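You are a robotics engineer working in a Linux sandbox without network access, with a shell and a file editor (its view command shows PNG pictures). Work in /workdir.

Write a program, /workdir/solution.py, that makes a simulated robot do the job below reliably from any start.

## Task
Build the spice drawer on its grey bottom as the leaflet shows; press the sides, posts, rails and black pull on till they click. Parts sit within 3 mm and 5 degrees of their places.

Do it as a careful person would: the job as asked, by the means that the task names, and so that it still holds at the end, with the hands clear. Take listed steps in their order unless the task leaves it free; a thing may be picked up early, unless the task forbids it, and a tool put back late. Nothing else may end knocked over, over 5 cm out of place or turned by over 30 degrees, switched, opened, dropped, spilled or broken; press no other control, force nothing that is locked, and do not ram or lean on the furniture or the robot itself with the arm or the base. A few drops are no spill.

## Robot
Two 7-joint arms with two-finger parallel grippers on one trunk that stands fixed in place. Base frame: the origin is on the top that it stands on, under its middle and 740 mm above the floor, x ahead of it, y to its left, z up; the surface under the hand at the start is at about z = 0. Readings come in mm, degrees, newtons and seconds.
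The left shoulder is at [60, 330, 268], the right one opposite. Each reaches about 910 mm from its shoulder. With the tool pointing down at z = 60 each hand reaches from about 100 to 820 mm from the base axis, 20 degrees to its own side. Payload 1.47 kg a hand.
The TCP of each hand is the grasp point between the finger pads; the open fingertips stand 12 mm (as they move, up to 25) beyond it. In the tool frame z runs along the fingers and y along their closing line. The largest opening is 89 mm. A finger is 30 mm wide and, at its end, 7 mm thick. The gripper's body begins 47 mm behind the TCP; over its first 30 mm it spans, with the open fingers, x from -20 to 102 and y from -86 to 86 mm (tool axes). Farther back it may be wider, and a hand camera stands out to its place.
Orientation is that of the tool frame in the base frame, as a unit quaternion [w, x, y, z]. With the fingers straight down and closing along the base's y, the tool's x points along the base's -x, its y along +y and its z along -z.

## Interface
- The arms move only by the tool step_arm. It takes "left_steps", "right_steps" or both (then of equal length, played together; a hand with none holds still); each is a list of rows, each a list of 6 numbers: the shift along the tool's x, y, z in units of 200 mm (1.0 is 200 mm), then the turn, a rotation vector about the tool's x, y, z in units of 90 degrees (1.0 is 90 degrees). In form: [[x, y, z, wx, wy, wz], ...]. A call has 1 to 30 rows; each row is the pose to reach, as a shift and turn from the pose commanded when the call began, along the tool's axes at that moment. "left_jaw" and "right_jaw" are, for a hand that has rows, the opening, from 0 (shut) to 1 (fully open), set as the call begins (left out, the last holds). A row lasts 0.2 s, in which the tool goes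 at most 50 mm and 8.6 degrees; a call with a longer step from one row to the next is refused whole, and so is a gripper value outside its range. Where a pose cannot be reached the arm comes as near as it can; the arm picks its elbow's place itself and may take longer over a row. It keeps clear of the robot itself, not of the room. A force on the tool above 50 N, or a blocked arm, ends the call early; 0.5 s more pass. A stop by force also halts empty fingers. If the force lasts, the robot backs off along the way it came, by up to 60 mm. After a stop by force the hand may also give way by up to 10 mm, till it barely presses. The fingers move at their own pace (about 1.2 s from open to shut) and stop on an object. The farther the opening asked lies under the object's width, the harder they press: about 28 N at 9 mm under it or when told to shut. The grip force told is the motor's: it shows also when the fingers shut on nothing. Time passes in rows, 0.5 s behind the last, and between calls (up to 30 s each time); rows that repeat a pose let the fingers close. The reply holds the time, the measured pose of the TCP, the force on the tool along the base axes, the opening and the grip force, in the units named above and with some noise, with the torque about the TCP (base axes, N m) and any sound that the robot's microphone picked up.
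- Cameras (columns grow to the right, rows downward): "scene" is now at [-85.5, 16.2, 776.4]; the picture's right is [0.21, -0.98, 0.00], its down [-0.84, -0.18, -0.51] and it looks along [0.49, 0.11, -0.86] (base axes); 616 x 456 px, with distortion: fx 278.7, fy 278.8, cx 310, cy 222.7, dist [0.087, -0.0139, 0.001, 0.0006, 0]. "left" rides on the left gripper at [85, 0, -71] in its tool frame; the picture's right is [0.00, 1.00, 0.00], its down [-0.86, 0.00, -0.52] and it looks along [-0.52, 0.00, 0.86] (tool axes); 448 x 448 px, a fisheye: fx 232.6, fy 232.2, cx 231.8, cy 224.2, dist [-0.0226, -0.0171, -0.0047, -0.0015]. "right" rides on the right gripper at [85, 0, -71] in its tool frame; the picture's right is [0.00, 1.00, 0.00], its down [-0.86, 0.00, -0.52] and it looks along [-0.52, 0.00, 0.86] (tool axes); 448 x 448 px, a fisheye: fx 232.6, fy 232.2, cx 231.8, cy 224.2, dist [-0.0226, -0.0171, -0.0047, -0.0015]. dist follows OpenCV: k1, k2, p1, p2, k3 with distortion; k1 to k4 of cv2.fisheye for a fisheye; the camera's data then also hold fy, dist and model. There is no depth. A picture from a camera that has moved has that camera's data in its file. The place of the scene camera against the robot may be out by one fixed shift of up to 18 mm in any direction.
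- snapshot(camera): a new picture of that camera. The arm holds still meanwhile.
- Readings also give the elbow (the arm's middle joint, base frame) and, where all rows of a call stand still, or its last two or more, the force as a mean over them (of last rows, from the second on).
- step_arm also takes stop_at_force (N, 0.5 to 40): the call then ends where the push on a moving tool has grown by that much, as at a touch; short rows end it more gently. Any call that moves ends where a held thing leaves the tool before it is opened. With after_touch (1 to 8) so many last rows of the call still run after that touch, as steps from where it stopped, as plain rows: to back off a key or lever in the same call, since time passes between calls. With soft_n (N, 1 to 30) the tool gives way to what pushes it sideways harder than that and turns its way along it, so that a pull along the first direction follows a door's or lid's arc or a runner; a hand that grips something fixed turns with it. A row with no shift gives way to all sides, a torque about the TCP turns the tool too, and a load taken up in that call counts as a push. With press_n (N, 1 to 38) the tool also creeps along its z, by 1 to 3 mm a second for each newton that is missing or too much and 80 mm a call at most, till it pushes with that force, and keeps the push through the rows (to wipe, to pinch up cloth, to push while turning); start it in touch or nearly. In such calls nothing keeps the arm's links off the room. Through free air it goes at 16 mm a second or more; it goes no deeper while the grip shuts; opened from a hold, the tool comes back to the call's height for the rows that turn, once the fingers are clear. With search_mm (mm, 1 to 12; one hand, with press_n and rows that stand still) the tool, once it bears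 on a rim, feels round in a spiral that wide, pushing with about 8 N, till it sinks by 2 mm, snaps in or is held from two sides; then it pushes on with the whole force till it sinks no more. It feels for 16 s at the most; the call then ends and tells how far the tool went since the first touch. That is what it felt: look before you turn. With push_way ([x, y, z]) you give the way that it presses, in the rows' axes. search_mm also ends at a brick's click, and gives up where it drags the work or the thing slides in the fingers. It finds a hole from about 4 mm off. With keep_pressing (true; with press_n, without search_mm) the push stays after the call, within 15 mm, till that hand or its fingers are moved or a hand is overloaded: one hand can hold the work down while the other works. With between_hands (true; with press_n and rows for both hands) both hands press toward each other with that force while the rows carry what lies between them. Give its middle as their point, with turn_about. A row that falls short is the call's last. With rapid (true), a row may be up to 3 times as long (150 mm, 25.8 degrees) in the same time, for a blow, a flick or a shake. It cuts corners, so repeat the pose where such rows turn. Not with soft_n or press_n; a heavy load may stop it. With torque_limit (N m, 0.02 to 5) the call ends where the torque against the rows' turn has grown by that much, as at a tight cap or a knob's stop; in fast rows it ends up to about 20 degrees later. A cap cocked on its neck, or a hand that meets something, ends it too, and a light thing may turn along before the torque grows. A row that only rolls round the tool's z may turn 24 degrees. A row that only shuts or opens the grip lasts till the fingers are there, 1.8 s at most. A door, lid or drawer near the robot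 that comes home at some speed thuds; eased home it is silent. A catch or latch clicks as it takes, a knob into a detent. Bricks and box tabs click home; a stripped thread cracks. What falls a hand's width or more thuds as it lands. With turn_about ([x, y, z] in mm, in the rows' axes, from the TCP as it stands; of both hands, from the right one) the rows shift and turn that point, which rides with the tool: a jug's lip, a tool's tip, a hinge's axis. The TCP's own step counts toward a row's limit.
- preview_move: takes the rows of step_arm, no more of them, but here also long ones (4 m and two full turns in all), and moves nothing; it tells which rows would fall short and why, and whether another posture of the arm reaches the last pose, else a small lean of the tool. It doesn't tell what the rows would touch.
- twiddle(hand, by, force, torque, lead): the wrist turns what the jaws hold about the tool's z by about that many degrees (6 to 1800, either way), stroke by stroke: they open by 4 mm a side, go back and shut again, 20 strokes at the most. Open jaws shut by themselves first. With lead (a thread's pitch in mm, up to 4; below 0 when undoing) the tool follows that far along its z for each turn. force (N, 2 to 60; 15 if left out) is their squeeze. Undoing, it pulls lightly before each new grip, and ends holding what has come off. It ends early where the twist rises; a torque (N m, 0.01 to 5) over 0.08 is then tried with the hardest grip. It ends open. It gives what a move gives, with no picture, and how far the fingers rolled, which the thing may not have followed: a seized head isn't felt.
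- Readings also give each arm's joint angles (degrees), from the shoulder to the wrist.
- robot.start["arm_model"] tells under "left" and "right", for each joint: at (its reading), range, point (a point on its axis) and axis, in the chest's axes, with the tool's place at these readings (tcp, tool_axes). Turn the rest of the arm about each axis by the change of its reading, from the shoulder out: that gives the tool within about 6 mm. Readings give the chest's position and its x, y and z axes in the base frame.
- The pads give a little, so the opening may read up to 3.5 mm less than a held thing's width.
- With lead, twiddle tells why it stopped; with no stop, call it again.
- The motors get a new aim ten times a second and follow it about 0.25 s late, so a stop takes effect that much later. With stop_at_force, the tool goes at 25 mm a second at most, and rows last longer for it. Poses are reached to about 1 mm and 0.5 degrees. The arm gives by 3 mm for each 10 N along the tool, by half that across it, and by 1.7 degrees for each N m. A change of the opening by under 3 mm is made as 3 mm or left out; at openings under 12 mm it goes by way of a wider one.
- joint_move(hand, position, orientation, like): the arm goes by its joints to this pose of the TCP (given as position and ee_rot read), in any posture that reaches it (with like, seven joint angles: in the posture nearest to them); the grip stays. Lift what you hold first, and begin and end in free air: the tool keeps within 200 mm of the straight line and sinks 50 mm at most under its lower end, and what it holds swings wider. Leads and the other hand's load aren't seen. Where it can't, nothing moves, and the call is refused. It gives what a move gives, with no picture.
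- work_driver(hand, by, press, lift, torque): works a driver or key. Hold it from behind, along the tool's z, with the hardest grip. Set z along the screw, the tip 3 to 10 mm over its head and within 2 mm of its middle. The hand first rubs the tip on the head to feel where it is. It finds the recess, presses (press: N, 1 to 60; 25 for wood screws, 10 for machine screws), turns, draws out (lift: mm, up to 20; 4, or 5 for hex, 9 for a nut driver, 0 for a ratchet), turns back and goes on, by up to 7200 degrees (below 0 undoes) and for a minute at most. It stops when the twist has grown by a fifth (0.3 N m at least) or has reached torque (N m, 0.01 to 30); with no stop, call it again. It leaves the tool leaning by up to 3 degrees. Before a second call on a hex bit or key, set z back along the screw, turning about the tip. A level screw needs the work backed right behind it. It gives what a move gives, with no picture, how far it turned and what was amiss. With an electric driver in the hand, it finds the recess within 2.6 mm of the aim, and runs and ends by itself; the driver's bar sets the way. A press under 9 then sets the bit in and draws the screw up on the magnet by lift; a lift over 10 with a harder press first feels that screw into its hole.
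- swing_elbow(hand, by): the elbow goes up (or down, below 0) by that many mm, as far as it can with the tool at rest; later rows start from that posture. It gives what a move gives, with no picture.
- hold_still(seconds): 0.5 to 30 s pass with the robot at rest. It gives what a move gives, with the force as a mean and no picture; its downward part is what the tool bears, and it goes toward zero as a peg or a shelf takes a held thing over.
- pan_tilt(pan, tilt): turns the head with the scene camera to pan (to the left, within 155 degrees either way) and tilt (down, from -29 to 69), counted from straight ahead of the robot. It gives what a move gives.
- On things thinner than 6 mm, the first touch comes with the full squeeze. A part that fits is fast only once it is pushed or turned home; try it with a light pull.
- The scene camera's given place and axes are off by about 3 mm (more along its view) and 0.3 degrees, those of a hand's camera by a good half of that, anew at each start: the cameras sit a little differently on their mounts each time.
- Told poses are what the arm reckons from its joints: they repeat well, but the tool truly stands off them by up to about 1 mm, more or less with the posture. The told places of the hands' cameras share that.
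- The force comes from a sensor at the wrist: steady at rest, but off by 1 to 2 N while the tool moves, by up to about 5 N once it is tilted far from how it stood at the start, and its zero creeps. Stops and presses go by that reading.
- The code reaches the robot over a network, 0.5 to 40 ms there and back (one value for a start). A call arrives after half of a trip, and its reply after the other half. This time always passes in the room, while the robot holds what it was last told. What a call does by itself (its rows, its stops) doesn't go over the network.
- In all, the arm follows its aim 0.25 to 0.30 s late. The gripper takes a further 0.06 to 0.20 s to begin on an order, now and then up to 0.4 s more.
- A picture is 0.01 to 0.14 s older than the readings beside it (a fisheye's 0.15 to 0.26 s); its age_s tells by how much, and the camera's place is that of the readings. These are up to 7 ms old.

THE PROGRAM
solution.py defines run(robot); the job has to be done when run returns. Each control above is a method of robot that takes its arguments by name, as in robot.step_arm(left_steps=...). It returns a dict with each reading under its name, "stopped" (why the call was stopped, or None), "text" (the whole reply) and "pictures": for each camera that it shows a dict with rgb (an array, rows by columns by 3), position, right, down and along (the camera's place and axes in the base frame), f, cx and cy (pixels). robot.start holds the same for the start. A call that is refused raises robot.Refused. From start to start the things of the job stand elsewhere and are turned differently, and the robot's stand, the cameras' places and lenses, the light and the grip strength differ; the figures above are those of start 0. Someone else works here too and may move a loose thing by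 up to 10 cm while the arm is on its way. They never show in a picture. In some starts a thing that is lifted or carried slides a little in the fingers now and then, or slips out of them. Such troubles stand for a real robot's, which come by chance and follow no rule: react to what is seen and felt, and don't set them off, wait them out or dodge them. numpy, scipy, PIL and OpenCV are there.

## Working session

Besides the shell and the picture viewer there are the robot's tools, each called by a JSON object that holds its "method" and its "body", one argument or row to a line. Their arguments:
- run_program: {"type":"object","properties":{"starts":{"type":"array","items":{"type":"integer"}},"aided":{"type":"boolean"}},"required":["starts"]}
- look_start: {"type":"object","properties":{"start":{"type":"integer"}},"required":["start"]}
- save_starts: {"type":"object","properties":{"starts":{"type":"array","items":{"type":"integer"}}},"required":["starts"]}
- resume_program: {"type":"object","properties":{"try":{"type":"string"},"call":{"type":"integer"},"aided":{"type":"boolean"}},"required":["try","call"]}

Start 0 reads:
time_s: 0.0
left_position: [380.1, 94.4, 301.4]
left_ee_rot: [0.0, 0.0, 1.0, 0.0]
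left_force: [0.0, 0.0, 0.0]
left_torque: [0.0, 0.0, 0.0]
left_width: 88.8
left_finger_force: 0.1
left_joint angles: [48.8, -16.2, -10.9, 121.2, -3.1, 74.7, -140.9]
left_elbow: [46.1, 361.2, 564.1]
right_position: [356.4, -294.6, 361.1]
right_ee_rot: [0.0, 0.0, 1.0, 0.0]
right_force: [0.0, 0.0, 0.0]
right_torque: [0.0, 0.0, 0.0]
right_width: 88.8
right_finger_force: 0.0
right_joint angles: [73.9, -52.0, -38.1, 123.5, -29.7, 100.2, -137.7]
right_elbow: [34.0, -535.9, 481.0]
chest position: [0.0, -0.0, 267.9]
chest axes: [[1.0, -0.0004, 0.0], [0.0004, 1.0, 0.0], [0.0, 0.0, 1.0]]
head pan, tilt: [12.3, 59.6]
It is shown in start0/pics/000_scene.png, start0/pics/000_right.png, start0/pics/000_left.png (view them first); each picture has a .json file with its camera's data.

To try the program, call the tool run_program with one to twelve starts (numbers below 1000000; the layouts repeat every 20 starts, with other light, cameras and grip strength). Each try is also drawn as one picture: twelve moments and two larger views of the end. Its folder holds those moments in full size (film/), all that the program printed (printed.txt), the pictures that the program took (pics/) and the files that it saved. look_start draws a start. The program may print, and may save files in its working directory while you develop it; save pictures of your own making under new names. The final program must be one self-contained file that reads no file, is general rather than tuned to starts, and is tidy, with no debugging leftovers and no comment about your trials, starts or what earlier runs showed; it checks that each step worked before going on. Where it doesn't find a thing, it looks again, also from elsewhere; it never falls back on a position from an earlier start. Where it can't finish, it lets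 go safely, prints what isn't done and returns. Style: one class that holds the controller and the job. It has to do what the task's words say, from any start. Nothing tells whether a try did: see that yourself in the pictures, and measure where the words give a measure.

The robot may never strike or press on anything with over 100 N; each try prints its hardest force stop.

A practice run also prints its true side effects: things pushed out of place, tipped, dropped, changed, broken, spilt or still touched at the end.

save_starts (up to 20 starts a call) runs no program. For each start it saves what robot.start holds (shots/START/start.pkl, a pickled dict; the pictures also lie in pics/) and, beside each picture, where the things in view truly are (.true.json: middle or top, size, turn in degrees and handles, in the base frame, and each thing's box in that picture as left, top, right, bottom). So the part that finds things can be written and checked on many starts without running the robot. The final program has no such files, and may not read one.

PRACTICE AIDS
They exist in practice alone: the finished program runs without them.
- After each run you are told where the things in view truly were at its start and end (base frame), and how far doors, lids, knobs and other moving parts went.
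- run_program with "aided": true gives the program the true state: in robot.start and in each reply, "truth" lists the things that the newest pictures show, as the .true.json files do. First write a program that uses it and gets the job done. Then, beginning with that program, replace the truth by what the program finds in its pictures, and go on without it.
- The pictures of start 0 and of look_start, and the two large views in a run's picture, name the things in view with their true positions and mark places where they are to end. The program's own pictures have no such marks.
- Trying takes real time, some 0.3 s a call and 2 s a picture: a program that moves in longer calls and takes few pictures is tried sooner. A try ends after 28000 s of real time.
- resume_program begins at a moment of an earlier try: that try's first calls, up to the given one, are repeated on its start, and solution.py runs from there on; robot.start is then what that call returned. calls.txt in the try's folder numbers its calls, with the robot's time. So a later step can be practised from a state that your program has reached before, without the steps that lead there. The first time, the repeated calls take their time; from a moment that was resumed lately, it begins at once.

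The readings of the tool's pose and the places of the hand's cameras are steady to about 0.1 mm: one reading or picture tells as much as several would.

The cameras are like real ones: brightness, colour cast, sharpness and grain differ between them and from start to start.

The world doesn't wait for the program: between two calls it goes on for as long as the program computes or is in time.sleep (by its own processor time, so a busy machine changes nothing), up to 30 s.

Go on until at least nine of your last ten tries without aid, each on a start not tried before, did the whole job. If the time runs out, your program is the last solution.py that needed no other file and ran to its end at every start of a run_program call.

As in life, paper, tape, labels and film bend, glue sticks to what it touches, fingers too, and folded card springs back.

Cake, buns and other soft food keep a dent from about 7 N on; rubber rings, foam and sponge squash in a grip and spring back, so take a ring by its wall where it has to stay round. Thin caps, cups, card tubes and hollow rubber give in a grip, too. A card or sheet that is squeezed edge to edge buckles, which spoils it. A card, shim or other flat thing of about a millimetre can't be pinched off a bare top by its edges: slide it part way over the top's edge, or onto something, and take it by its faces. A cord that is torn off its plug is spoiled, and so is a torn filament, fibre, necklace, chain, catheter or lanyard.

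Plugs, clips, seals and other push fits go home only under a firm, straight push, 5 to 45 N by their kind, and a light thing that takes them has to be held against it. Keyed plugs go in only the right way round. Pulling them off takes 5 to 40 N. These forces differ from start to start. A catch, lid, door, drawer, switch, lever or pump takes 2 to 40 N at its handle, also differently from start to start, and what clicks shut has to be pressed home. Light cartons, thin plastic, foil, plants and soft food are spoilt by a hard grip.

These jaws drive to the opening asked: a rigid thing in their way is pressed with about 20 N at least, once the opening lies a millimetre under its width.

```bash
cd /workdir; ls -laR . | head -50; for f in start0/pics/*.json; do echo $f; cat $f; echo; done; nproc; free -g; python3 -c "import numpy, scipy, cv2, PIL; print(numpy.__version__, scipy.__version__, cv2.__version__, PIL.__version__)"; python3 --version; pip list 2>/dev/null
```

```text
.:
total 16
drwxr-xr-x  4 agent agent 4096 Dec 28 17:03 .
drwxr-xr-x 22 root  root  4096 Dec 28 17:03 ..
drwxr-xr-x  2 agent agent 4096 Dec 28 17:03 pics
drwxr-xr-x  3 agent agent 4096 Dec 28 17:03 start0

./pics:
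total 8
drwxr-xr-x 2 agent agent 4096 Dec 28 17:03 .
drwxr-xr-x 4 agent agent 4096 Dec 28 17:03 ..

./start0:
total 12
drwxr-xr-x 3 agent agent 4096 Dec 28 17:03 .
drwxr-xr-x 4 agent agent 4096 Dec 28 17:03 ..
drwxr-xr-x 2 agent agent 4096 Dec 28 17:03 pics

./start0/pics:
total 972
drwxr-xr-x 2 agent agent   4096 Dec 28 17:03 .
drwxr-xr-x 3 agent agent   4096 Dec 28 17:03 ..
-rw-r--r-- 1 agent agent    271 Jan  1  1970 000_left.json
-rw-r--r-- 1 agent agent 294749 Jan  1  1970 000_left.png
-rw-r--r-- 1 agent agent    274 Jan  1  1970 000_right.json
-rw-r--r-- 1 agent agent 289282 Jan  1  1970 000_right.png
-rw-r--r-- 1 agent agent    268 Jan  1  1970 000_scene.json
-rw-r--r-- 1 agent agent 386609 Jan  1  1970 000_scene.png
start0/pics/000_left.json
{"position": [294.7, 93.8, 372.5], "right": [0.0005, 1.0, -0.0022], "down": [0.8559, 0.0007, 0.5172], "along": [0.5172, -0.0021, -0.8559], "f": 232.6, "cx": 231.8, "cy": 224.2, "fy": 232.2, "dist": [-0.0226, -0.0171, -0.0047, -0.0015], "model": "fisheye", "age_s": 0.187}
start0/pics/000_right.json
{"position": [271.6, -294.8, 431.7], "right": [-0.0017, 1.0, -0.0025], "down": [0.8555, 0.0026, 0.5178], "along": [0.5178, -0.0013, -0.8555], "f": 232.6, "cx": 231.8, "cy": 224.2, "fy": 232.2, "dist": [-0.0226, -0.0171, -0.0047, -0.0015], "model": "fisheye", "age_s": 0.184}
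start0/pics/000_scene.json
{"position": [-85.5, 16.2, 776.4], "right": [0.212, -0.9773, 0.0], "down": [-0.843, -0.1828, -0.5059], "along": [0.4944, 0.1072, -0.8626], "f": 278.7, "cx": 310.0, "cy": 222.7, "fy": 278.8, "dist": [0.087, -0.0139, 0.001, 0.0006, 0], "model": "radial", "age_s": 0.106}
2
               total        used        free      shared  buff/cache   available
Mem:               3           0           3           0           0           3
Swap:              0           0           0
2.3.5 1.16.1 4.12.0 12.3.0
Python 3.13.15
```

View /workdir/start0/pics/000_scene.png

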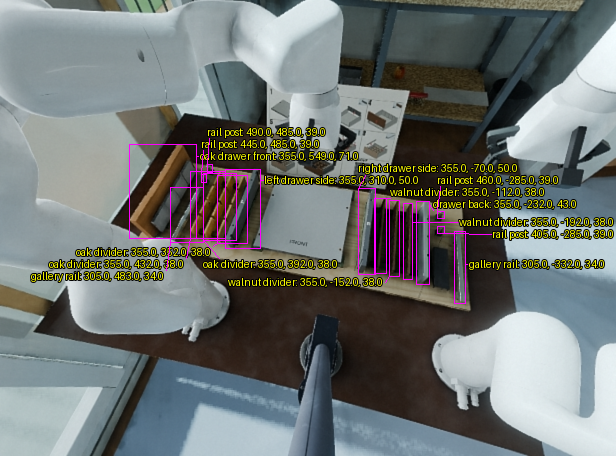

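View /workdir/start0/pics/000_right.png

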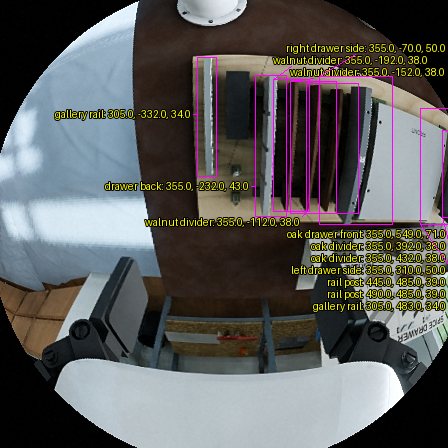

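View /workdir/start0/pics/000_left.png

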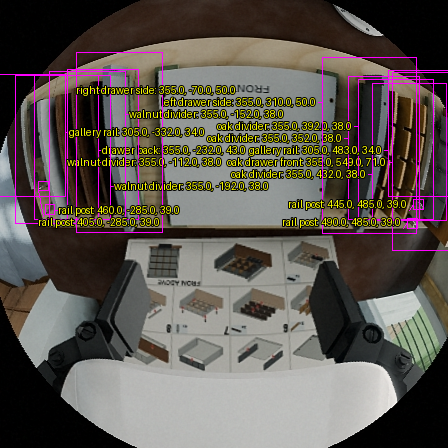

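{"method": "save_starts", "body": {
  "starts": [0,1,2,3,4,5,6,7,8,9,10,11,12,13,14,15,16,17,18,19]
}}

```text
shots/0: start.pkl, pics/000_scene.true.json, pics/000_right.true.json, pics/000_left.true.json
shots/1: start.pkl, pics/000_scene.true.json, pics/000_right.true.json, pics/000_left.true.json
shots/2: start.pkl, pics/000_scene.true.json, pics/000_right.true.json, pics/000_left.true.json
shots/3: start.pkl, pics/000_scene.true.json, pics/000_right.true.json, pics/000_left.true.json
shots/4: start.pkl, pics/000_scene.true.json, pics/000_right.true.json, pics/000_left.true.json
shots/5: start.pkl, pics/000_scene.true.json, pics/000_right.true.json, pics/000_left.true.json
shots/6: start.pkl, pics/000_scene.true.json, pics/000_right.true.json, pics/000_left.true.json
shots/7: start.pkl, pics/000_scene.true.json, pics/000_right.true.json, pics/000_left.true.json
shots/8: start.pkl, pics/000_scene.true.json, pics/000_right.true.json, pics/000_left.true.json
shots/9: start.pkl, pics/000_scene.true.json, pics/000_right.true.json, pics/000_left.true.json
shots/10: start.pkl, pics/000_scene.true.json, pics/000_right.true.json, pics/000_left.true.json
shots/11: start.pkl, pics/000_scene.true.json, pics/000_right.true.json, pics/000_left.true.json
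shots/12: start.pkl, pics/000_scene.true.json, pics/000_right.true.json, pics/000_left.true.json
shots/13: start.pkl, pics/000_scene.true.json, pics/000_right.true.json, pics/000_left.true.json
shots/14: start.pkl, pics/000_scene.true.json, pics/000_right.true.json, pics/000_left.true.json
shots/15: start.pkl, pics/000_scene.true.json, pics/000_right.true.json, pics/000_left.true.json
shots/16: start.pkl, pics/000_scene.true.json, pics/000_right.true.json, pics/000_left.true.json
shots/17: start.pkl, pics/000_scene.true.json, pics/000_right.true.json, pics/000_left.true.json
shots/18: start.pkl, pics/000_scene.true.json, pics/000_right.true.json, pics/000_left.true.json
shots/19: start.pkl, pics/000_scene.true.json, pics/000_right.true.json, pics/000_left.true.json
```

{"method": "look_start", "body": {
  "start": 1
}}

```text
time_s: 0.0
left_position: [457.6, 68.4, 275.8]
left_ee_rot: [0.0, 0.0, 1.0, 0.0]
left_force: [0.0, 0.0, 0.0]
left_torque: [0.0, 0.0, 0.0]
left_width: 88.7
left_finger_force: 0.0
left_joint angles: [29.0, -0.3, 4.4, 109.4, 0.0, 70.9, -146.7]
left_elbow: [102.0, 301.9, 560.8]
right_position: [399.6, -233.0, 302.5]
right_ee_rot: [0.0, 0.001, 1.0, -0.001]
right_force: [0.0, 0.0, 0.0]
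right_torque: [0.0, 0.0, 0.0]
right_width: 88.7
right_finger_force: 0.1
right_joint angles: [76.4, -38.7, -45.1, 126.9, -26.5, 83.5, -138.3]
right_elbow: [60.0, -489.0, 520.1]
chest position: [-0.1, -0.1, 267.9]
chest axes: [[1.0, -0.0004, 0.0], [0.0004, 1.0, 0.0], [0.0, 0.0, 1.0]]
head pan, tilt: [15.4, 59.2]
pictures: runs/002_start1/pics/000_scene.png, runs/002_start1/pics/000_right.png, runs/002_start1/pics/000_left.png
```

```bash
cd /workdir; ls -R shots/0 runs; cat shots/0/pics/000_scene.true.json; echo; python3 -c "
import pickle
d=pickle.load(open('shots/0/start.pkl','rb'))
for k,v in d.items():
    if k=='pictures':
        for c,p in v.items():
            print(c,{a:(b if a!='rgb' else b.shape) for a,b in p.items()})
    else: print(k,repr(v))
"
```

```text
runs:
002_start1

runs/002_start1:
pics

runs/002_start1/pics:
000_left.json
000_left.png
000_right.json
000_right.png
000_scene.json
000_scene.png

shots/0:
pics
start.pkl

shots/0/pics:
000_left.json
000_left.png
000_left.true.json
000_right.json
000_right.png
000_right.true.json
000_scene.json
000_scene.png
000_scene.true.json
{"time_s": 0.0, "things": [{"name": "drawer back", "centre": [355.0, -232.0, 43.0], "size": [241.0, 12.0, 56.0], "yaw": 0.0, "tilt": 0, "foot_top_z": [15.0, 71.0], "box": [416, 201, 429, 284]}, {"name": "oak drawer front", "centre": [355.0, 549.0, 71.0], "size": [290.0, 36.0, 103.0], "yaw": 180.0, "tilt": 0, "foot_top_z": [19.0, 122.0], "box": [129, 144, 196, 238]}, {"name": "oak divider", "centre": [355.0, 352.0, 38.0], "size": [230.0, 6.0, 45.0], "yaw": 0.0, "tilt": 0, "foot_top_z": [15.0, 60.0], "box": [217, 175, 247, 243]}, {"name": "oak divider", "centre": [355.0, 392.0, 38.0], "size": [230.0, 6.0, 45.0], "yaw": 0.0, "tilt": 0, "foot_top_z": [15.0, 60.0], "box": [203, 173,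 236, 240]}, {"name": "oak divider", "centre": [355.0, 432.0, 38.0], "size": [230.0, 6.0, 45.0], "yaw": 0.0, "tilt": 0, "foot_top_z": [15.0, 60.0], "box": [190, 171, 225, 238]}, {"name": "walnut divider", "centre": [355.0, -112.0, 38.0], "size": [233.0, 6.0, 45.0], "yaw": 0.0, "tilt": 0, "foot_top_z": [15.0, 60.0], "box": [374, 198, 386, 273]}, {"name": "walnut divider", "centre": [355.0, -152.0, 38.0], "size": [233.0, 6.0, 45.0], "yaw": 0.0, "tilt": 0, "foot_top_z": [15.0, 60.0], "box": [389, 200, 399, 276]}, {"name": "walnut divider", "centre": [355.0, -192.0, 38.0], "size": [233.0, 6.0, 45.0], "yaw": 0.0, "tilt": 0, "foot_top_z": [15.0, 60.0], "box": [403, 203, 412, 279]}, {"name": "left drawer side", "centre": [355.0, 310.0, 50.0], "size": [14.0, 260.0, 66.0], "yaw": -90.0, "tilt": 0, "foot_top_z": [18.0, 83.0], "box": [225, 169, 260, 248]}, {"name": "right drawer side", "centre": [355.0, -70.0, 50.0], "size": [14.0, 260.0, 66.0], "yaw": -90.0, "tilt": 0, "foot_top_z": [18.0, 83.0], "box": [358, 188, 375, 274]}, {"name": "rail post", "centre": [445.0, 485.0, 39.0], "size": [10.0, 10.0, 40.0], "yaw": -90.0, "tilt": 0, "foot_top_z": [19.0, 59.0], "box": [201, 174, 206, 182]}, {"name": "rail post", "centre": [490.0, 485.0, 39.0], "size": [10.0, 10.0, 40.0], "yaw": -90.0, "tilt": 0, "foot_top_z": [19.0, 59.0], "box": [207, 164, 212, 172]}, {"name": "rail post", "centre": [405.0, -285.0, 39.0], "size": [10.0, 10.0, 40.0], "yaw": -90.0, "tilt": 0, "foot_top_z": [19.0, 59.0], "box": [437, 226, 444, 233]}, {"name": "rail post", "centre": [460.0, -285.0, 39.0], "size": [10.0, 10.0, 40.0], "yaw": -90.0, "tilt": 0, "foot_top_z": [19.0, 59.0], "box": [437, 211, 444, 218]}, {"name": "gallery rail", "centre": [305.0, 483.0, 34.0], "size": [12.0, 210.0, 13.0], "yaw": -90.0, "tilt":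 0, "foot_top_z": [27.0, 40.0], "box": [170, 187, 203, 242]}, {"name": "gallery rail", "centre": [305.0, -332.0, 34.0], "size": [12.0, 210.0, 13.0], "yaw": -90.0, "tilt": 0, "foot_top_z": [27.0, 40.0], "box": [454, 231, 465, 303]}]}
stopped None
text 'time_s: 0.0\nleft_position: [380.1, 94.4, 301.4]\nleft_ee_rot: [0.0, 0.0, 1.0, 0.0]\nleft_force: [0.0, 0.0, 0.0]\nleft_torque: [0.0, 0.0, 0.0]\nleft_width: 88.8\nleft_finger_force: 0.1\nleft_joint angles: [48.8, -16.2, -10.9, 121.2, -3.1, 74.7, -140.9]\nleft_elbow: [46.1, 361.2, 564.1]\nright_position: [356.4, -294.6, 361.1]\nright_ee_rot: [0.0, 0.0, 1.0, 0.0]\nright_force: [0.0, 0.0, 0.0]\nright_torque: [0.0, 0.0, 0.0]\nright_width: 88.8\nright_finger_force: 0.0\nright_joint angles: [73.9, -52.0, -38.1, 123.5, -29.7, 100.2, -137.7]\nright_elbow: [34.0, -535.9, 481.0]\nchest position: [0.0, -0.0, 267.9]\nchest axes: [[1.0, -0.0004, 0.0], [0.0004, 1.0, 0.0], [0.0, 0.0, 1.0]]\nhead pan, tilt: [12.3, 59.6]'
time_s 0.0
left_position [380.1, 94.4, 301.4]
left_ee_rot [0.0, 0.0, 1.0, 0.0]
left_force [0.0, 0.0, 0.0]
left_torque [0.0, 0.0, 0.0]
left_width 88.8
left_finger_force 0.1
left_joint angles [48.8, -16.2, -10.9, 121.2, -3.1, 74.7, -140.9]
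left_elbow [46.1, 361.2, 564.1]
right_position [356.4, -294.6, 361.1]
right_ee_rot [0.0, 0.0, 1.0, 0.0]
right_force [0.0, 0.0, 0.0]
right_torque [0.0, 0.0, 0.0]
right_width 88.8
right_finger_force 0.0
right_joint angles [73.9, -52.0, -38.1, 123.5, -29.7, 100.2, -137.7]
right_elbow [34.0, -535.9, 481.0]
chest position [0.0, -0.0, 267.9]
chest axes [[1.0, -0.0004, 0.0], [0.0004, 1.0, 0.0], [0.0, 0.0, 1.0]]
head pan, tilt [12.3, 59.6]
scene {'position': array([-85.5,  16.2, 776.4]), 'right': array([ 0.212 , -0.9773,  0.    ]), 'down': array([-0.843 , -0.1828, -0.5059]), 'along': array([ 0.4944,  0.1072, -0.8626]), 'f': 278.7, 'cx': 310.0, 'cy': 222.7, 'fy': 278.8, 'dist': array([ 0.087 , -0.0139,  0.001 ,  0.0006,  0.    ]), 'model': 'radial', 'age_s': 0.106, 'rgb': (456, 616, 3)}
right {'position': array([ 271.6, -294.8,  431.7]), 'right': array([-0.0017,  1.    , -0.0025]), 'down': array([0.8555, 0.0026, 0.5178]), 'along': array([ 0.5178, -0.0013, -0.8555]), 'f': 232.6, 'cx': 231.8, 'cy': 224.2, 'fy': 232.2, 'dist': array([-0.0226, -0.0171, -0.0047, -0.0015]), 'model': 'fisheye', 'age_s': 0.184, 'rgb': (448, 448, 3)}
left {'position': array([294.7,  93.8, 372.5]), 'right': array([ 5.0e-04,  1.0e+00, -2.2e-03]), 'down': array([8.559e-01, 7.000e-04, 5.172e-01]), 'along': array([ 0.5172, -0.0021, -0.8559]), 'f': 232.6, 'cx': 231.8, 'cy': 224.2, 'fy': 232.2, 'dist': array([-0.0226, -0.0171, -0.0047, -0.0015]), 'model': 'fisheye', 'age_s': 0.187, 'rgb': (448, 448, 3)}
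arm_model {'left': {'at': [48.83, -16.19, -10.93, 121.2, -3.14, 74.72, -140.87], 'range': [[-175.0, 175.0], [-116.0, 118.0], [-175.0, 175.0], [-3.0, 181.0], [-175.0, 175.0], [-95.0, 178.0], [-175.0, 175.0]], 'point': [[60.0, 330.0, 0.0], [60.0, 330.0, 0.0], [6.2, 391.5, 281.4], [46.3, 360.8, 295.8], [321.0, 142.6, 280.2], [321.0, 142.6, 280.2], [380.0, 94.6, 183.3]], 'axis': [[0.0, 0.0, -1.0], [0.7528, 0.6582, 0.0], [0.1835, -0.2099, -0.9603], [0.6192, 0.7834, -0.0529], [-0.7481, 0.6091, 0.2633], [0.6314, 0.7755, 0.0], [-0.0002, 0.0002, 1.0]], 'slides': [False, False, False, False, False, False, False], 'tcp': [380.0, 94.6, 33.5], 'tool_axes': [[-1.0, 0.0004, -0.0002], [0.0004, 1.0, -0.0002], [0.0002, -0.0002, -1.0]]}, 'right': {'at': [73.91, -52.02, -38.12, 123.49, -29.67, 100.21, -137.7], 'range': [[-175.0, 175.0], [-116.0, 118.0], [-175.0, 175.0], [-3.0, 181.0], [-175.0, 175.0], [-95.0, 178.0], [-175.0, 175.0]], 'point': [[60.0, -330.0, 0.0], [60.0, -330.0, 0.0], [-4.0, -551.9, 180.4], [34.2, -536.4, 212.9], [300.2, -345.7, 340.0], [300.2, -345.7, 340.0], [356.4, -294.5, 243.0]], 'axis': [[0.0, 0.0, 1.0], [-0.9608, 0.2772, 0.0], [-0.2185, -0.7573, 0.6154], [-0.6506, 0.5831, 0.4865], [0.7271, 0.6632, 0.1775], [-0.6738, 0.7389, -0.0007], [0.0006, -0.0004, -1.0]], 'slides': [False, False, False, False, False, False, False], 'tcp': [356.5, -294.6, 93.2], 'tool_axes': [[-1.0, -0.0011, -0.0006], [-0.0011, 1.0, -0.0004], [0.0006, -0.0004, -1.0]]}}
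```

View /workdir/runs/002_start1/pics/000_scene.png

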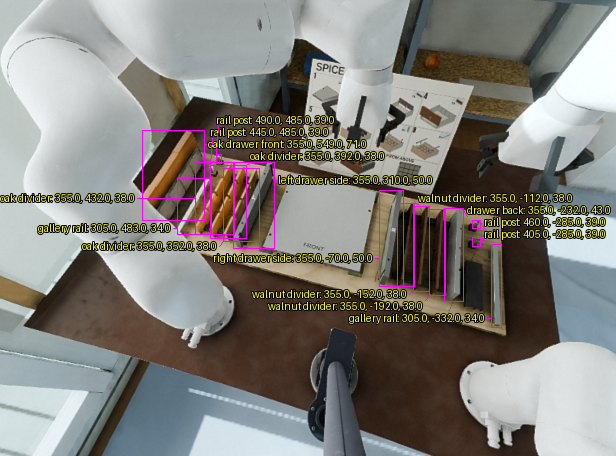

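```bash
cd /workdir; python3 -c "
import json,pickle
for s in range(20):
    T={}
    out=[]
    for c in ['scene','left','right']:
        d=json.load(open(f'shots/{s}/pics/000_{c}.true.json'))
        for t in d['things']:
            k=(t['name'],tuple(t['centre']),t['yaw'],tuple(t['size']))
            T[k]=1
    print(s, '; '.join(f'{k[0]} {k[1]} {k[2]}' for k in sorted(T)))
    d=pickle.load(open(f'shots/{s}/start.pkl','rb'))
    print('   ',d['left_position'],d['right_position'],d['chest position'],d['head pan, tilt'],d['pictures']['scene']['position'],d['pictures']['scene']['f'],d['pictures']['left']['f'],d['pictures']['left']['rgb'].shape)
"
mkdir -p v
python3 -c "
import cv2,numpy as np
ims=[cv2.imread(f'shots/{s}/pics/000_scene.png') for s in range(20)]
print([i.shape for i in ims])
ims=[cv2.resize(i,(616,456)) for i in ims]
for k in range(2):
    cv2.imwrite(f'v/all{k}.png',np.vstack([np.hstack(ims[k*9+r*3:k*9+r*3+3]) for r in range(3)]))
"
```

```text
0 drawer back (355.0, -232.0, 43.0) 0.0; gallery rail (305.0, -332.0, 34.0) -90.0; gallery rail (305.0, 483.0, 34.0) -90.0; left drawer side (355.0, 310.0, 50.0) -90.0; oak divider (355.0, 352.0, 38.0) 0.0; oak divider (355.0, 392.0, 38.0) 0.0; oak divider (355.0, 432.0, 38.0) 0.0; oak drawer front (355.0, 549.0, 71.0) 180.0; rail post (405.0, -285.0, 39.0) -90.0; rail post (445.0, 485.0, 39.0) -90.0; rail post (460.0, -285.0, 39.0) -90.0; rail post (490.0, 485.0, 39.0) -90.0; right drawer side (355.0, -70.0, 50.0) -90.0; walnut divider (355.0, -192.0, 38.0) 0.0; walnut divider (355.0, -152.0, 38.0) 0.0; walnut divider (355.0, -112.0, 38.0) 0.0
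    [380.1, 94.4, 301.4] [356.4, -294.6, 361.1] [0.0, -0.0, 267.9] [12.3, 59.6] [-85.5  16.2 776.4] 278.7 232.6 (448, 448, 3)
1 drawer back (355.0, -232.0, 43.0) 0.0; gallery rail (305.0, -332.0, 34.0) -90.0; gallery rail (305.0, 483.0, 34.0) -90.0; left drawer side (355.0, 310.0, 50.0) -90.0; oak divider (355.0, 352.0, 38.0) 0.0; oak divider (355.0, 392.0, 38.0) 0.0; oak divider (355.0, 432.0, 38.0) 0.0; oak drawer front (355.0, 549.0, 71.0) 180.0; rail post (405.0, -285.0, 39.0) -90.0; rail post (445.0, 485.0, 39.0) -90.0; rail post (460.0, -285.0, 39.0) -90.0; rail post (490.0, 485.0, 39.0) -90.0; right drawer side (355.0, -70.0, 50.0) -90.0; walnut divider (355.0, -192.0, 38.0) 0.0; walnut divider (355.0, -152.0, 38.0) 0.0; walnut divider (355.0, -112.0, 38.0) 0.0
    [457.6, 68.4, 275.8] [399.6, -233.0, 302.5] [-0.1, -0.1, 267.9] [15.4, 59.2] [-86.   20.5 777.1] 312.1 232.6 (448, 448, 3)
2 drawer back (305.0, -182.0, 43.0) 0.0; gallery rail (255.0, -282.0, 34.0) -90.0; gallery rail (255.0, 533.0, 34.0) -90.0; left drawer side (305.0, 360.0, 50.0) -90.0; oak divider (305.0, 402.0, 38.0) 0.0; oak divider (305.0, 442.0, 38.0) 0.0; oak divider (305.0, 482.0, 38.0) 0.0; oak drawer front (305.0, 599.0, 71.0) 180.0; rail post (355.0, -235.0, 39.0) -90.0; rail post (395.0, 535.0, 39.0) -90.0; rail post (410.0, -235.0, 39.0) -90.0; rail post (440.0, 535.0, 39.0) -90.0; right drawer side (305.0, -20.0, 50.0) -90.0; walnut divider (305.0, -142.0, 38.0) 0.0; walnut divider (305.0, -102.0, 38.0) 0.0; walnut divider (305.0, -62.0, 38.0) 0.0
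    [447.4, 120.0, 284.1] [412.8, -209.2, 265.4] [-0.1, 0.0, 268.0] [18.5, 60.8] [-89.3  23.7 774.9] 282.9 232.6 (448, 448, 3)
3 drawer back (355.0, -232.0, 43.0) 0.0; gallery rail (305.0, -332.0, 34.0) -90.0; gallery rail (305.0, 483.0, 34.0) -90.0; left drawer side (355.0, 310.0, 50.0) -90.0; oak divider (355.0, 352.0, 38.0) 0.0; oak divider (355.0, 392.0, 38.0) 0.0; oak divider (355.0, 432.0, 38.0) 0.0; oak drawer front (355.0, 549.0, 71.0) 180.0; rail post (405.0, -285.0, 39.0) -90.0; rail post (445.0, 485.0, 39.0) -90.0; rail post (460.0, -285.0, 39.0) -90.0; rail post (490.0, 485.0, 39.0) -90.0; right drawer side (355.0, -70.0, 50.0) -90.0; walnut divider (355.0, -192.0, 38.0) 0.0; walnut divider (355.0, -152.0, 38.0) 0.0; walnut divider (355.0, -112.0, 38.0) 0.0
    [379.7, 95.5, 329.0] [382.0, -261.5, 341.1] [0.0, 0.0, 267.9] [12.6, 58.8] [-84.5  16.9 777.6] 259.8 232.6 (448, 448, 3)
4 drawer back (355.0, -332.0, 43.0) 0.0; gallery rail (305.0, -432.0, 34.0) -90.0; gallery rail (305.0, 383.0, 34.0) -90.0; left drawer side (355.0, 210.0, 50.0) -90.0; oak divider (355.0, 252.0, 38.0) 0.0; oak divider (355.0, 292.0, 38.0) 0.0; oak divider (355.0, 332.0, 38.0) 0.0; oak drawer front (355.0, 449.0, 71.0) 180.0; rail post (405.0, -385.0, 39.0) -90.0; rail post (445.0, 385.0, 39.0) -90.0; rail post (460.0, -385.0, 39.0) -90.0; rail post (490.0, 385.0, 39.0) -90.0; right drawer side (355.0, -170.0, 50.0) -90.0; walnut divider (355.0, -292.0, 38.0) 0.0; walnut divider (355.0, -252.0, 38.0) 0.0; walnut divider (355.0, -212.0, 38.0) 0.0
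    [463.4, 11.4, 295.9] [378.8, -516.7, 311.9] [0.2, 0.2, 268.1] [4.9, 59.8] [-84.4   6.5 776.3] 305.9 232.6 (448, 448, 3)
5 drawer back (355.0, -232.0, 43.0) 0.0; gallery rail (305.0, -332.0, 34.0) -90.0; gallery rail (305.0, 483.0, 34.0) -90.0; left drawer side (355.0, 310.0, 50.0) -90.0; oak divider (355.0, 352.0, 38.0) 0.0; oak divider (355.0, 392.0, 38.0) 0.0; oak divider (355.0, 432.0, 38.0) 0.0; oak drawer front (355.0, 549.0, 71.0) -180.0; rail post (405.0, -285.0, 39.0) -90.0; rail post (445.0, 485.0, 39.0) -90.0; rail post (460.0, -285.0, 39.0) -90.0; rail post (490.0, 485.0, 39.0) -90.0; right drawer side (355.0, -70.0, 50.0) -90.0; walnut divider (355.0, -192.0, 38.0) 0.0; walnut divider (355.0, -152.0, 38.0) 0.0; walnut divider (355.0, -112.0, 38.0) 0.0
    [380.7, 92.0, 335.0] [490.3, -410.6, 259.7] [0.0, -0.0, 268.0] [17.5, 56.9] [-83.8  24.  780.2] 231.2 232.6 (448, 448, 3)
6 drawer back (355.0, -232.0, 43.0) 0.0; gallery rail (305.0, -332.0, 34.0) -90.0; gallery rail (305.0, 483.0, 34.0) -90.0; left drawer side (355.0, 310.0, 50.0) -90.0; oak divider (355.0, 352.0, 38.0) 0.0; oak divider (355.0, 392.0, 38.0) 0.0; oak divider (355.0, 432.0, 38.0) 0.0; oak drawer front (355.0, 549.0, 71.0) 180.0; rail post (405.0, -285.0, 39.0) -90.0; rail post (445.0, 485.0, 39.0) -90.0; rail post (460.0, -285.0, 39.0) -90.0; rail post (490.0, 485.0, 39.0) -90.0; right drawer side (355.0, -70.0, 50.0) -90.0; walnut divider (355.0, -192.0, 38.0) 0.0; walnut divider (355.0, -152.0, 38.0) 0.0; walnut divider (355.0, -112.0, 38.0) 0.0
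    [507.4, 69.8, 343.4] [356.9, -294.2, 344.8] [-0.1, -0.0, 268.0] [11.5, 50.1] [-73.3  17.6 790.2] 252.9 232.6 (448, 448, 3)
7 drawer back (355.0, -232.0, 43.0) 0.0; gallery rail (305.0, -332.0, 34.0) -90.0; gallery rail (305.0, 483.0, 34.0) -90.0; left drawer side (355.0, 310.0, 50.0) -90.0; oak divider (355.0, 352.0, 38.0) 0.0; oak divider (355.0, 392.0, 38.0) 0.0; oak divider (355.0, 432.0, 38.0) 0.0; oak drawer front (355.0, 549.0, 71.0) 180.0; rail post (405.0, -285.0, 39.0) -90.0; rail post (445.0, 485.0, 39.0) -90.0; rail post (460.0, -285.0, 39.0) -90.0; rail post (490.0, 485.0, 39.0) -90.0; right drawer side (355.0, -70.0, 50.0) -90.0; walnut divider (355.0, -192.0, 38.0) 0.0; walnut divider (355.0, -152.0, 38.0) 0.0; walnut divider (355.0, -112.0, 38.0) 0.0
    [527.9, 82.3, 365.1] [417.9, -277.8, 333.0] [-0.2, -0.0, 268.1] [11.8, 58.2] [-83.5  16.  778.4] 231.9 232.6 (448, 448, 3)
8 drawer back (305.0, -182.0, 43.0) 0.0; gallery rail (255.0, -282.0, 34.0) -90.0; gallery rail (255.0, 533.0, 34.0) -90.0; left drawer side (305.0, 360.0, 50.0) -90.0; oak divider (305.0, 402.0, 38.0) 0.0; oak divider (305.0, 442.0, 38.0) 0.0; oak divider (305.0, 482.0, 38.0) 0.0; oak drawer front (305.0, 599.0, 71.0) 180.0; rail post (355.0, -235.0, 39.0) -90.0; rail post (395.0, 535.0, 39.0) -90.0; rail post (410.0, -235.0, 39.0) -90.0; rail post (440.0, 535.0, 39.0) -90.0; right drawer side (305.0, -20.0, 50.0) -90.0; walnut divider (305.0, -142.0, 38.0) 0.0; walnut divider (305.0, -102.0, 38.0) 0.0; walnut divider (305.0, -62.0, 38.0) 0.0
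    [378.8, 98.4, 319.5] [415.5, -203.5, 286.3] [-0.0, -0.1, 268.0] [19.1, 62.2] [-91.4  23.8 773.1] 228.8 232.6 (448, 448, 3)
9 drawer back (305.0, -182.0, 43.0) 0.0; gallery rail (255.0, -282.0, 34.0) -90.0; gallery rail (255.0, 533.0, 34.0) -90.0; left drawer side (305.0, 360.0, 50.0) -90.0; oak divider (305.0, 402.0, 38.0) 0.0; oak divider (305.0, 442.0, 38.0) 0.0; oak divider (305.0, 482.0, 38.0) 0.0; oak drawer front (305.0, 599.0, 71.0) 180.0; rail post (355.0, -235.0, 39.0) -90.0; rail post (395.0, 535.0, 39.0) -90.0; rail post (410.0, -235.0, 39.0) -90.0; rail post (440.0, 535.0, 39.0) -90.0; right drawer side (305.0, -20.0, 50.0) -90.0; walnut divider (305.0, -142.0, 38.0) 0.0; walnut divider (305.0, -102.0, 38.0) 0.0; walnut divider (305.0, -62.0, 38.0) 0.0
    [379.4, 96.8, 362.5] [423.6, -186.2, 308.0] [-0.1, -0.1, 267.9] [21.8, 60.9] [-90.9  27.7 774.9] 245.6 232.6 (448, 448, 3)
10 drawer back (355.0, -232.0, 43.0) 0.0; gallery rail (305.0, -332.0, 34.0) -90.0; gallery rail (305.0, 483.0, 34.0) -90.0; left drawer side (355.0, 310.0, 50.0) -90.0; oak divider (355.0, 352.0, 38.0) 0.0; oak divider (355.0, 392.0, 38.0) 0.0; oak divider (355.0, 432.0, 38.0) 0.0; oak drawer front (355.0, 549.0, 71.0) 180.0; rail post (405.0, -285.0, 39.0) -90.0; rail post (445.0, 485.0, 39.0) -90.0; rail post (460.0, -285.0, 39.0) -90.0; rail post (490.0, 485.0, 39.0) -90.0; right drawer side (355.0, -70.0, 50.0) -90.0; walnut divider (355.0, -192.0, 38.0) 0.0; walnut divider (355.0, -152.0, 38.0) 0.0; walnut divider (355.0, -112.0, 38.0) 0.0
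    [527.7, 81.2, 365.6] [444.8, -328.5, 263.2] [-0.0, 0.1, 267.9] [13.7, 59.6] [-85.9  18.1 776.6] 277.4 232.6 (448, 448, 3)
11 drawer back (355.0, -282.0, 43.0) 0.0; gallery rail (305.0, -382.0, 34.0) -90.0; gallery rail (305.0, 433.0, 34.0) -90.0; left drawer side (355.0, 260.0, 50.0) -90.0; oak divider (355.0, 302.0, 38.0) 0.0; oak divider (355.0, 342.0, 38.0) 0.0; oak divider (355.0, 382.0, 38.0) 0.0; oak drawer front (355.0, 499.0, 71.0) -180.0; rail post (405.0, -335.0, 39.0) -90.0; rail post (445.0, 435.0, 39.0) -90.0; rail post (460.0, -335.0, 39.0) -90.0; rail post (490.0, 435.0, 39.0) -90.0; right drawer side (355.0, -120.0, 50.0) -90.0; walnut divider (355.0, -242.0, 38.0) 0.0; walnut divider (355.0, -202.0, 38.0) 0.0; walnut divider (355.0, -162.0, 38.0) 0.0
    [462.5, 19.3, 351.3] [407.3, -372.9, 280.3] [0.2, -0.0, 267.8] [11.2, 59.2] [-84.6  14.9 777.1] 291.6 232.6 (448, 448, 3)
12 drawer back (305.0, -132.0, 43.0) 0.0; gallery rail (255.0, -232.0, 34.0) -90.0; gallery rail (255.0, 583.0, 34.0) -90.0; left drawer side (305.0, 410.0, 50.0) -90.0; oak divider (305.0, 452.0, 38.0) 0.0; oak divider (305.0, 492.0, 38.0) 0.0; oak divider (305.0, 532.0, 38.0) 0.0; oak drawer front (305.0, 649.0, 71.0) 180.0; rail post (355.0, -185.0, 39.0) -90.0; rail post (395.0, 585.0, 39.0) -90.0; rail post (410.0, -185.0, 39.0) -90.0; rail post (440.0, 585.0, 39.0) -90.0; right drawer side (305.0, 30.0, 50.0) -90.0; walnut divider (305.0, -92.0, 38.0) 0.0; walnut divider (305.0, -52.0, 38.0) 0.0; walnut divider (305.0, -12.0, 38.0) 0.0
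    [355.0, 164.9, 321.6] [365.9, -139.6, 326.7] [-0.0, -0.0, 267.8] [23.4, 60.6] [-91.4  29.8 775.1] 281.0 232.6 (448, 448, 3)
13 drawer back (305.0, -332.0, 43.0) 0.0; gallery rail (255.0, -432.0, 34.0) -90.0; gallery rail (255.0, 383.0, 34.0) -90.0; left drawer side (305.0, 210.0, 50.0) -90.0; oak divider (305.0, 252.0, 38.0) 0.0; oak divider (305.0, 292.0, 38.0) 0.0; oak divider (305.0, 332.0, 38.0) 0.0; oak drawer front (305.0, 449.0, 71.0) -180.0; rail post (355.0, -385.0, 39.0) -90.0; rail post (395.0, 385.0, 39.0) -90.0; rail post (410.0, -385.0, 39.0) -90.0; rail post (440.0, 385.0, 39.0) -90.0; right drawer side (305.0, -170.0, 50.0) -90.0; walnut divider (305.0, -292.0, 38.0) 0.0; walnut divider (305.0, -252.0, 38.0) 0.0; walnut divider (305.0, -212.0, 38.0) 0.0
    [461.1, -37.0, 256.6] [425.3, -459.1, 306.5] [0.1, -0.1, 267.9] [1.7, 61.9] [-87.2   2.1 773.5] 258.9 232.6 (448, 448, 3)
14 drawer back (305.0, -182.0, 43.0) 0.0; gallery rail (255.0, -282.0, 34.0) -90.0; gallery rail (255.0, 533.0, 34.0) -90.0; left drawer side (305.0, 360.0, 50.0) -90.0; oak divider (305.0, 402.0, 38.0) 0.0; oak divider (305.0, 442.0, 38.0) 0.0; oak divider (305.0, 482.0, 38.0) 0.0; oak drawer front (305.0, 599.0, 71.0) 180.0; rail post (355.0, -235.0, 39.0) -90.0; rail post (395.0, 535.0, 39.0) -90.0; rail post (410.0, -235.0, 39.0) -90.0; rail post (440.0, 535.0, 39.0) -90.0; right drawer side (305.0, -20.0, 50.0) -90.0; walnut divider (305.0, -142.0, 38.0) 0.0; walnut divider (305.0, -102.0, 38.0) 0.0; walnut divider (305.0, -62.0, 38.0) 0.0
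    [449.8, 106.4, 264.5] [399.8, -233.2, 314.3] [-0.0, 0.1, 268.2] [24.5, 57.8] [-88.4  32.7 778.9] 284.5 232.6 (448, 448, 3)
15 drawer back (305.0, -182.0, 43.0) 0.0; gallery rail (255.0, -282.0, 34.0) -90.0; gallery rail (255.0, 533.0, 34.0) -90.0; left drawer side (305.0, 360.0, 50.0) -90.0; oak divider (305.0, 402.0, 38.0) 0.0; oak divider (305.0, 442.0, 38.0) 0.0; oak divider (305.0, 482.0, 38.0) 0.0; oak drawer front (305.0, 599.0, 71.0) -180.0; rail post (355.0, -235.0, 39.0) -90.0; rail post (395.0, 535.0, 39.0) -90.0; rail post (410.0, -235.0, 39.0) -90.0; rail post (440.0, 535.0, 39.0) -90.0; right drawer side (305.0, -20.0, 50.0) -90.0; walnut divider (305.0, -142.0, 38.0) 0.0; walnut divider (305.0, -102.0, 38.0) 0.0; walnut divider (305.0, -62.0, 38.0) 0.0
    [361.5, 150.6, 315.8] [349.6, -176.9, 355.3] [-0.1, 0.1, 268.1] [22.1, 61.7] [-92.2  27.6 773.8] 256.5 232.6 (448, 448, 3)
16 drawer back (355.0, -232.0, 43.0) 0.0; gallery rail (305.0, -332.0, 34.0) -90.0; gallery rail (305.0, 483.0, 34.0) -90.0; left drawer side (355.0, 310.0, 50.0) -90.0; oak divider (355.0, 352.0, 38.0) 0.0; oak divider (355.0, 392.0, 38.0) 0.0; oak divider (355.0, 432.0, 38.0) 0.0; oak drawer front (355.0, 549.0, 71.0) -180.0; rail post (405.0, -285.0, 39.0) -90.0; rail post (445.0, 485.0, 39.0) -90.0; rail post (460.0, -285.0, 39.0) -90.0; rail post (490.0, 485.0, 39.0) -90.0; right drawer side (355.0, -70.0, 50.0) -90.0; walnut divider (355.0, -192.0, 38.0) 0.0; walnut divider (355.0, -152.0, 38.0) 0.0; walnut divider (355.0, -112.0, 38.0) 0.0
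    [386.5, 59.8, 284.9] [483.0, -379.6, 256.7] [-0.1, 0.1, 267.9] [13.8, 58.3] [-84.2  18.6 778.3] 257.1 232.6 (448, 448, 3)
17 drawer back (305.0, -282.0, 43.0) 0.0; gallery rail (255.0, -382.0, 34.0) -90.0; gallery rail (255.0, 433.0, 34.0) -90.0; left drawer side (305.0, 260.0, 50.0) -90.0; oak divider (305.0, 302.0, 38.0) 0.0; oak divider (305.0, 342.0, 38.0) 0.0; oak divider (305.0, 382.0, 38.0) 0.0; oak drawer front (305.0, 499.0, 71.0) 180.0; rail post (355.0, -335.0, 39.0) -90.0; rail post (395.0, 435.0, 39.0) -90.0; rail post (410.0, -335.0, 39.0) -90.0; rail post (440.0, 435.0, 39.0) -90.0; right drawer side (305.0, -120.0, 50.0) -90.0; walnut divider (305.0, -242.0, 38.0) 0.0; walnut divider (305.0, -202.0, 38.0) 0.0; walnut divider (305.0, -162.0, 38.0) 0.0
    [463.3, 8.9, 332.8] [463.5, -442.3, 277.3] [0.1, -0.2, 268.0] [10.9, 61.7] [-88.1  13.8 773.8] 268.9 232.6 (448, 448, 3)
18 drawer back (355.0, -282.0, 43.0) 0.0; gallery rail (305.0, -382.0, 34.0) -90.0; gallery rail (305.0, 433.0, 34.0) -90.0; left drawer side (355.0, 260.0, 50.0) -90.0; oak divider (355.0, 302.0, 38.0) 0.0; oak divider (355.0, 342.0, 38.0) 0.0; oak divider (355.0, 382.0, 38.0) 0.0; oak drawer front (355.0, 499.0, 71.0) 180.0; rail post (405.0, -335.0, 39.0) -90.0; rail post (445.0, 435.0, 39.0) -90.0; rail post (460.0, -335.0, 39.0) -90.0; rail post (490.0, 435.0, 39.0) -90.0; right drawer side (355.0, -120.0, 50.0) -90.0; walnut divider (355.0, -242.0, 38.0) 0.0; walnut divider (355.0, -202.0, 38.0) 0.0; walnut divider (355.0, -162.0, 38.0) 0.0
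    [514.9, 37.3, 259.3] [471.0, -429.2, 316.1] [-0.1, -0.3, 267.9] [8.0, 55.5] [-79.1  11.4 782.1] 268.4 232.6 (448, 448, 3)
19 drawer back (355.0, -332.0, 43.0) 0.0; gallery rail (305.0, -432.0, 34.0) -90.0; gallery rail (305.0, 383.0, 34.0) -90.0; left drawer side (355.0, 210.0, 50.0) -90.0; oak divider (355.0, 252.0, 38.0) 0.0; oak divider (355.0, 292.0, 38.0) 0.0; oak divider (355.0, 332.0, 38.0) 0.0; oak drawer front (355.0, 449.0, 71.0) 180.0; rail post (405.0, -385.0, 39.0) -90.0; rail post (445.0, 385.0, 39.0) -90.0; rail post (460.0, -385.0, 39.0) -90.0; rail post (490.0, 385.0, 39.0) -90.0; right drawer side (355.0, -170.0, 50.0) -90.0; walnut divider (355.0, -292.0, 38.0) 0.0; walnut divider (355.0, -252.0, 38.0) 0.0; walnut divider (355.0, -212.0, 38.0) 0.0
    [462.2, -20.8, 302.2] [397.5, -503.0, 341.7] [0.0, 0.1, 268.0] [3.3, 59.4] [-83.6   4.5 776.8] 261.6 232.6 (448, 448, 3)
[(456, 616, 3), (456, 616, 3), (456, 616, 3), (456, 616, 3), (456, 616, 3), (456, 616, 3), (456, 616, 3), (456, 616, 3), (456, 616, 3), (456, 616, 3), (456, 616, 3), (456, 616, 3), (456, 616, 3), (456, 616, 3), (456, 616, 3), (456, 616, 3), (456, 616, 3), (456, 616, 3), (456, 616, 3), (456, 616, 3)]
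```

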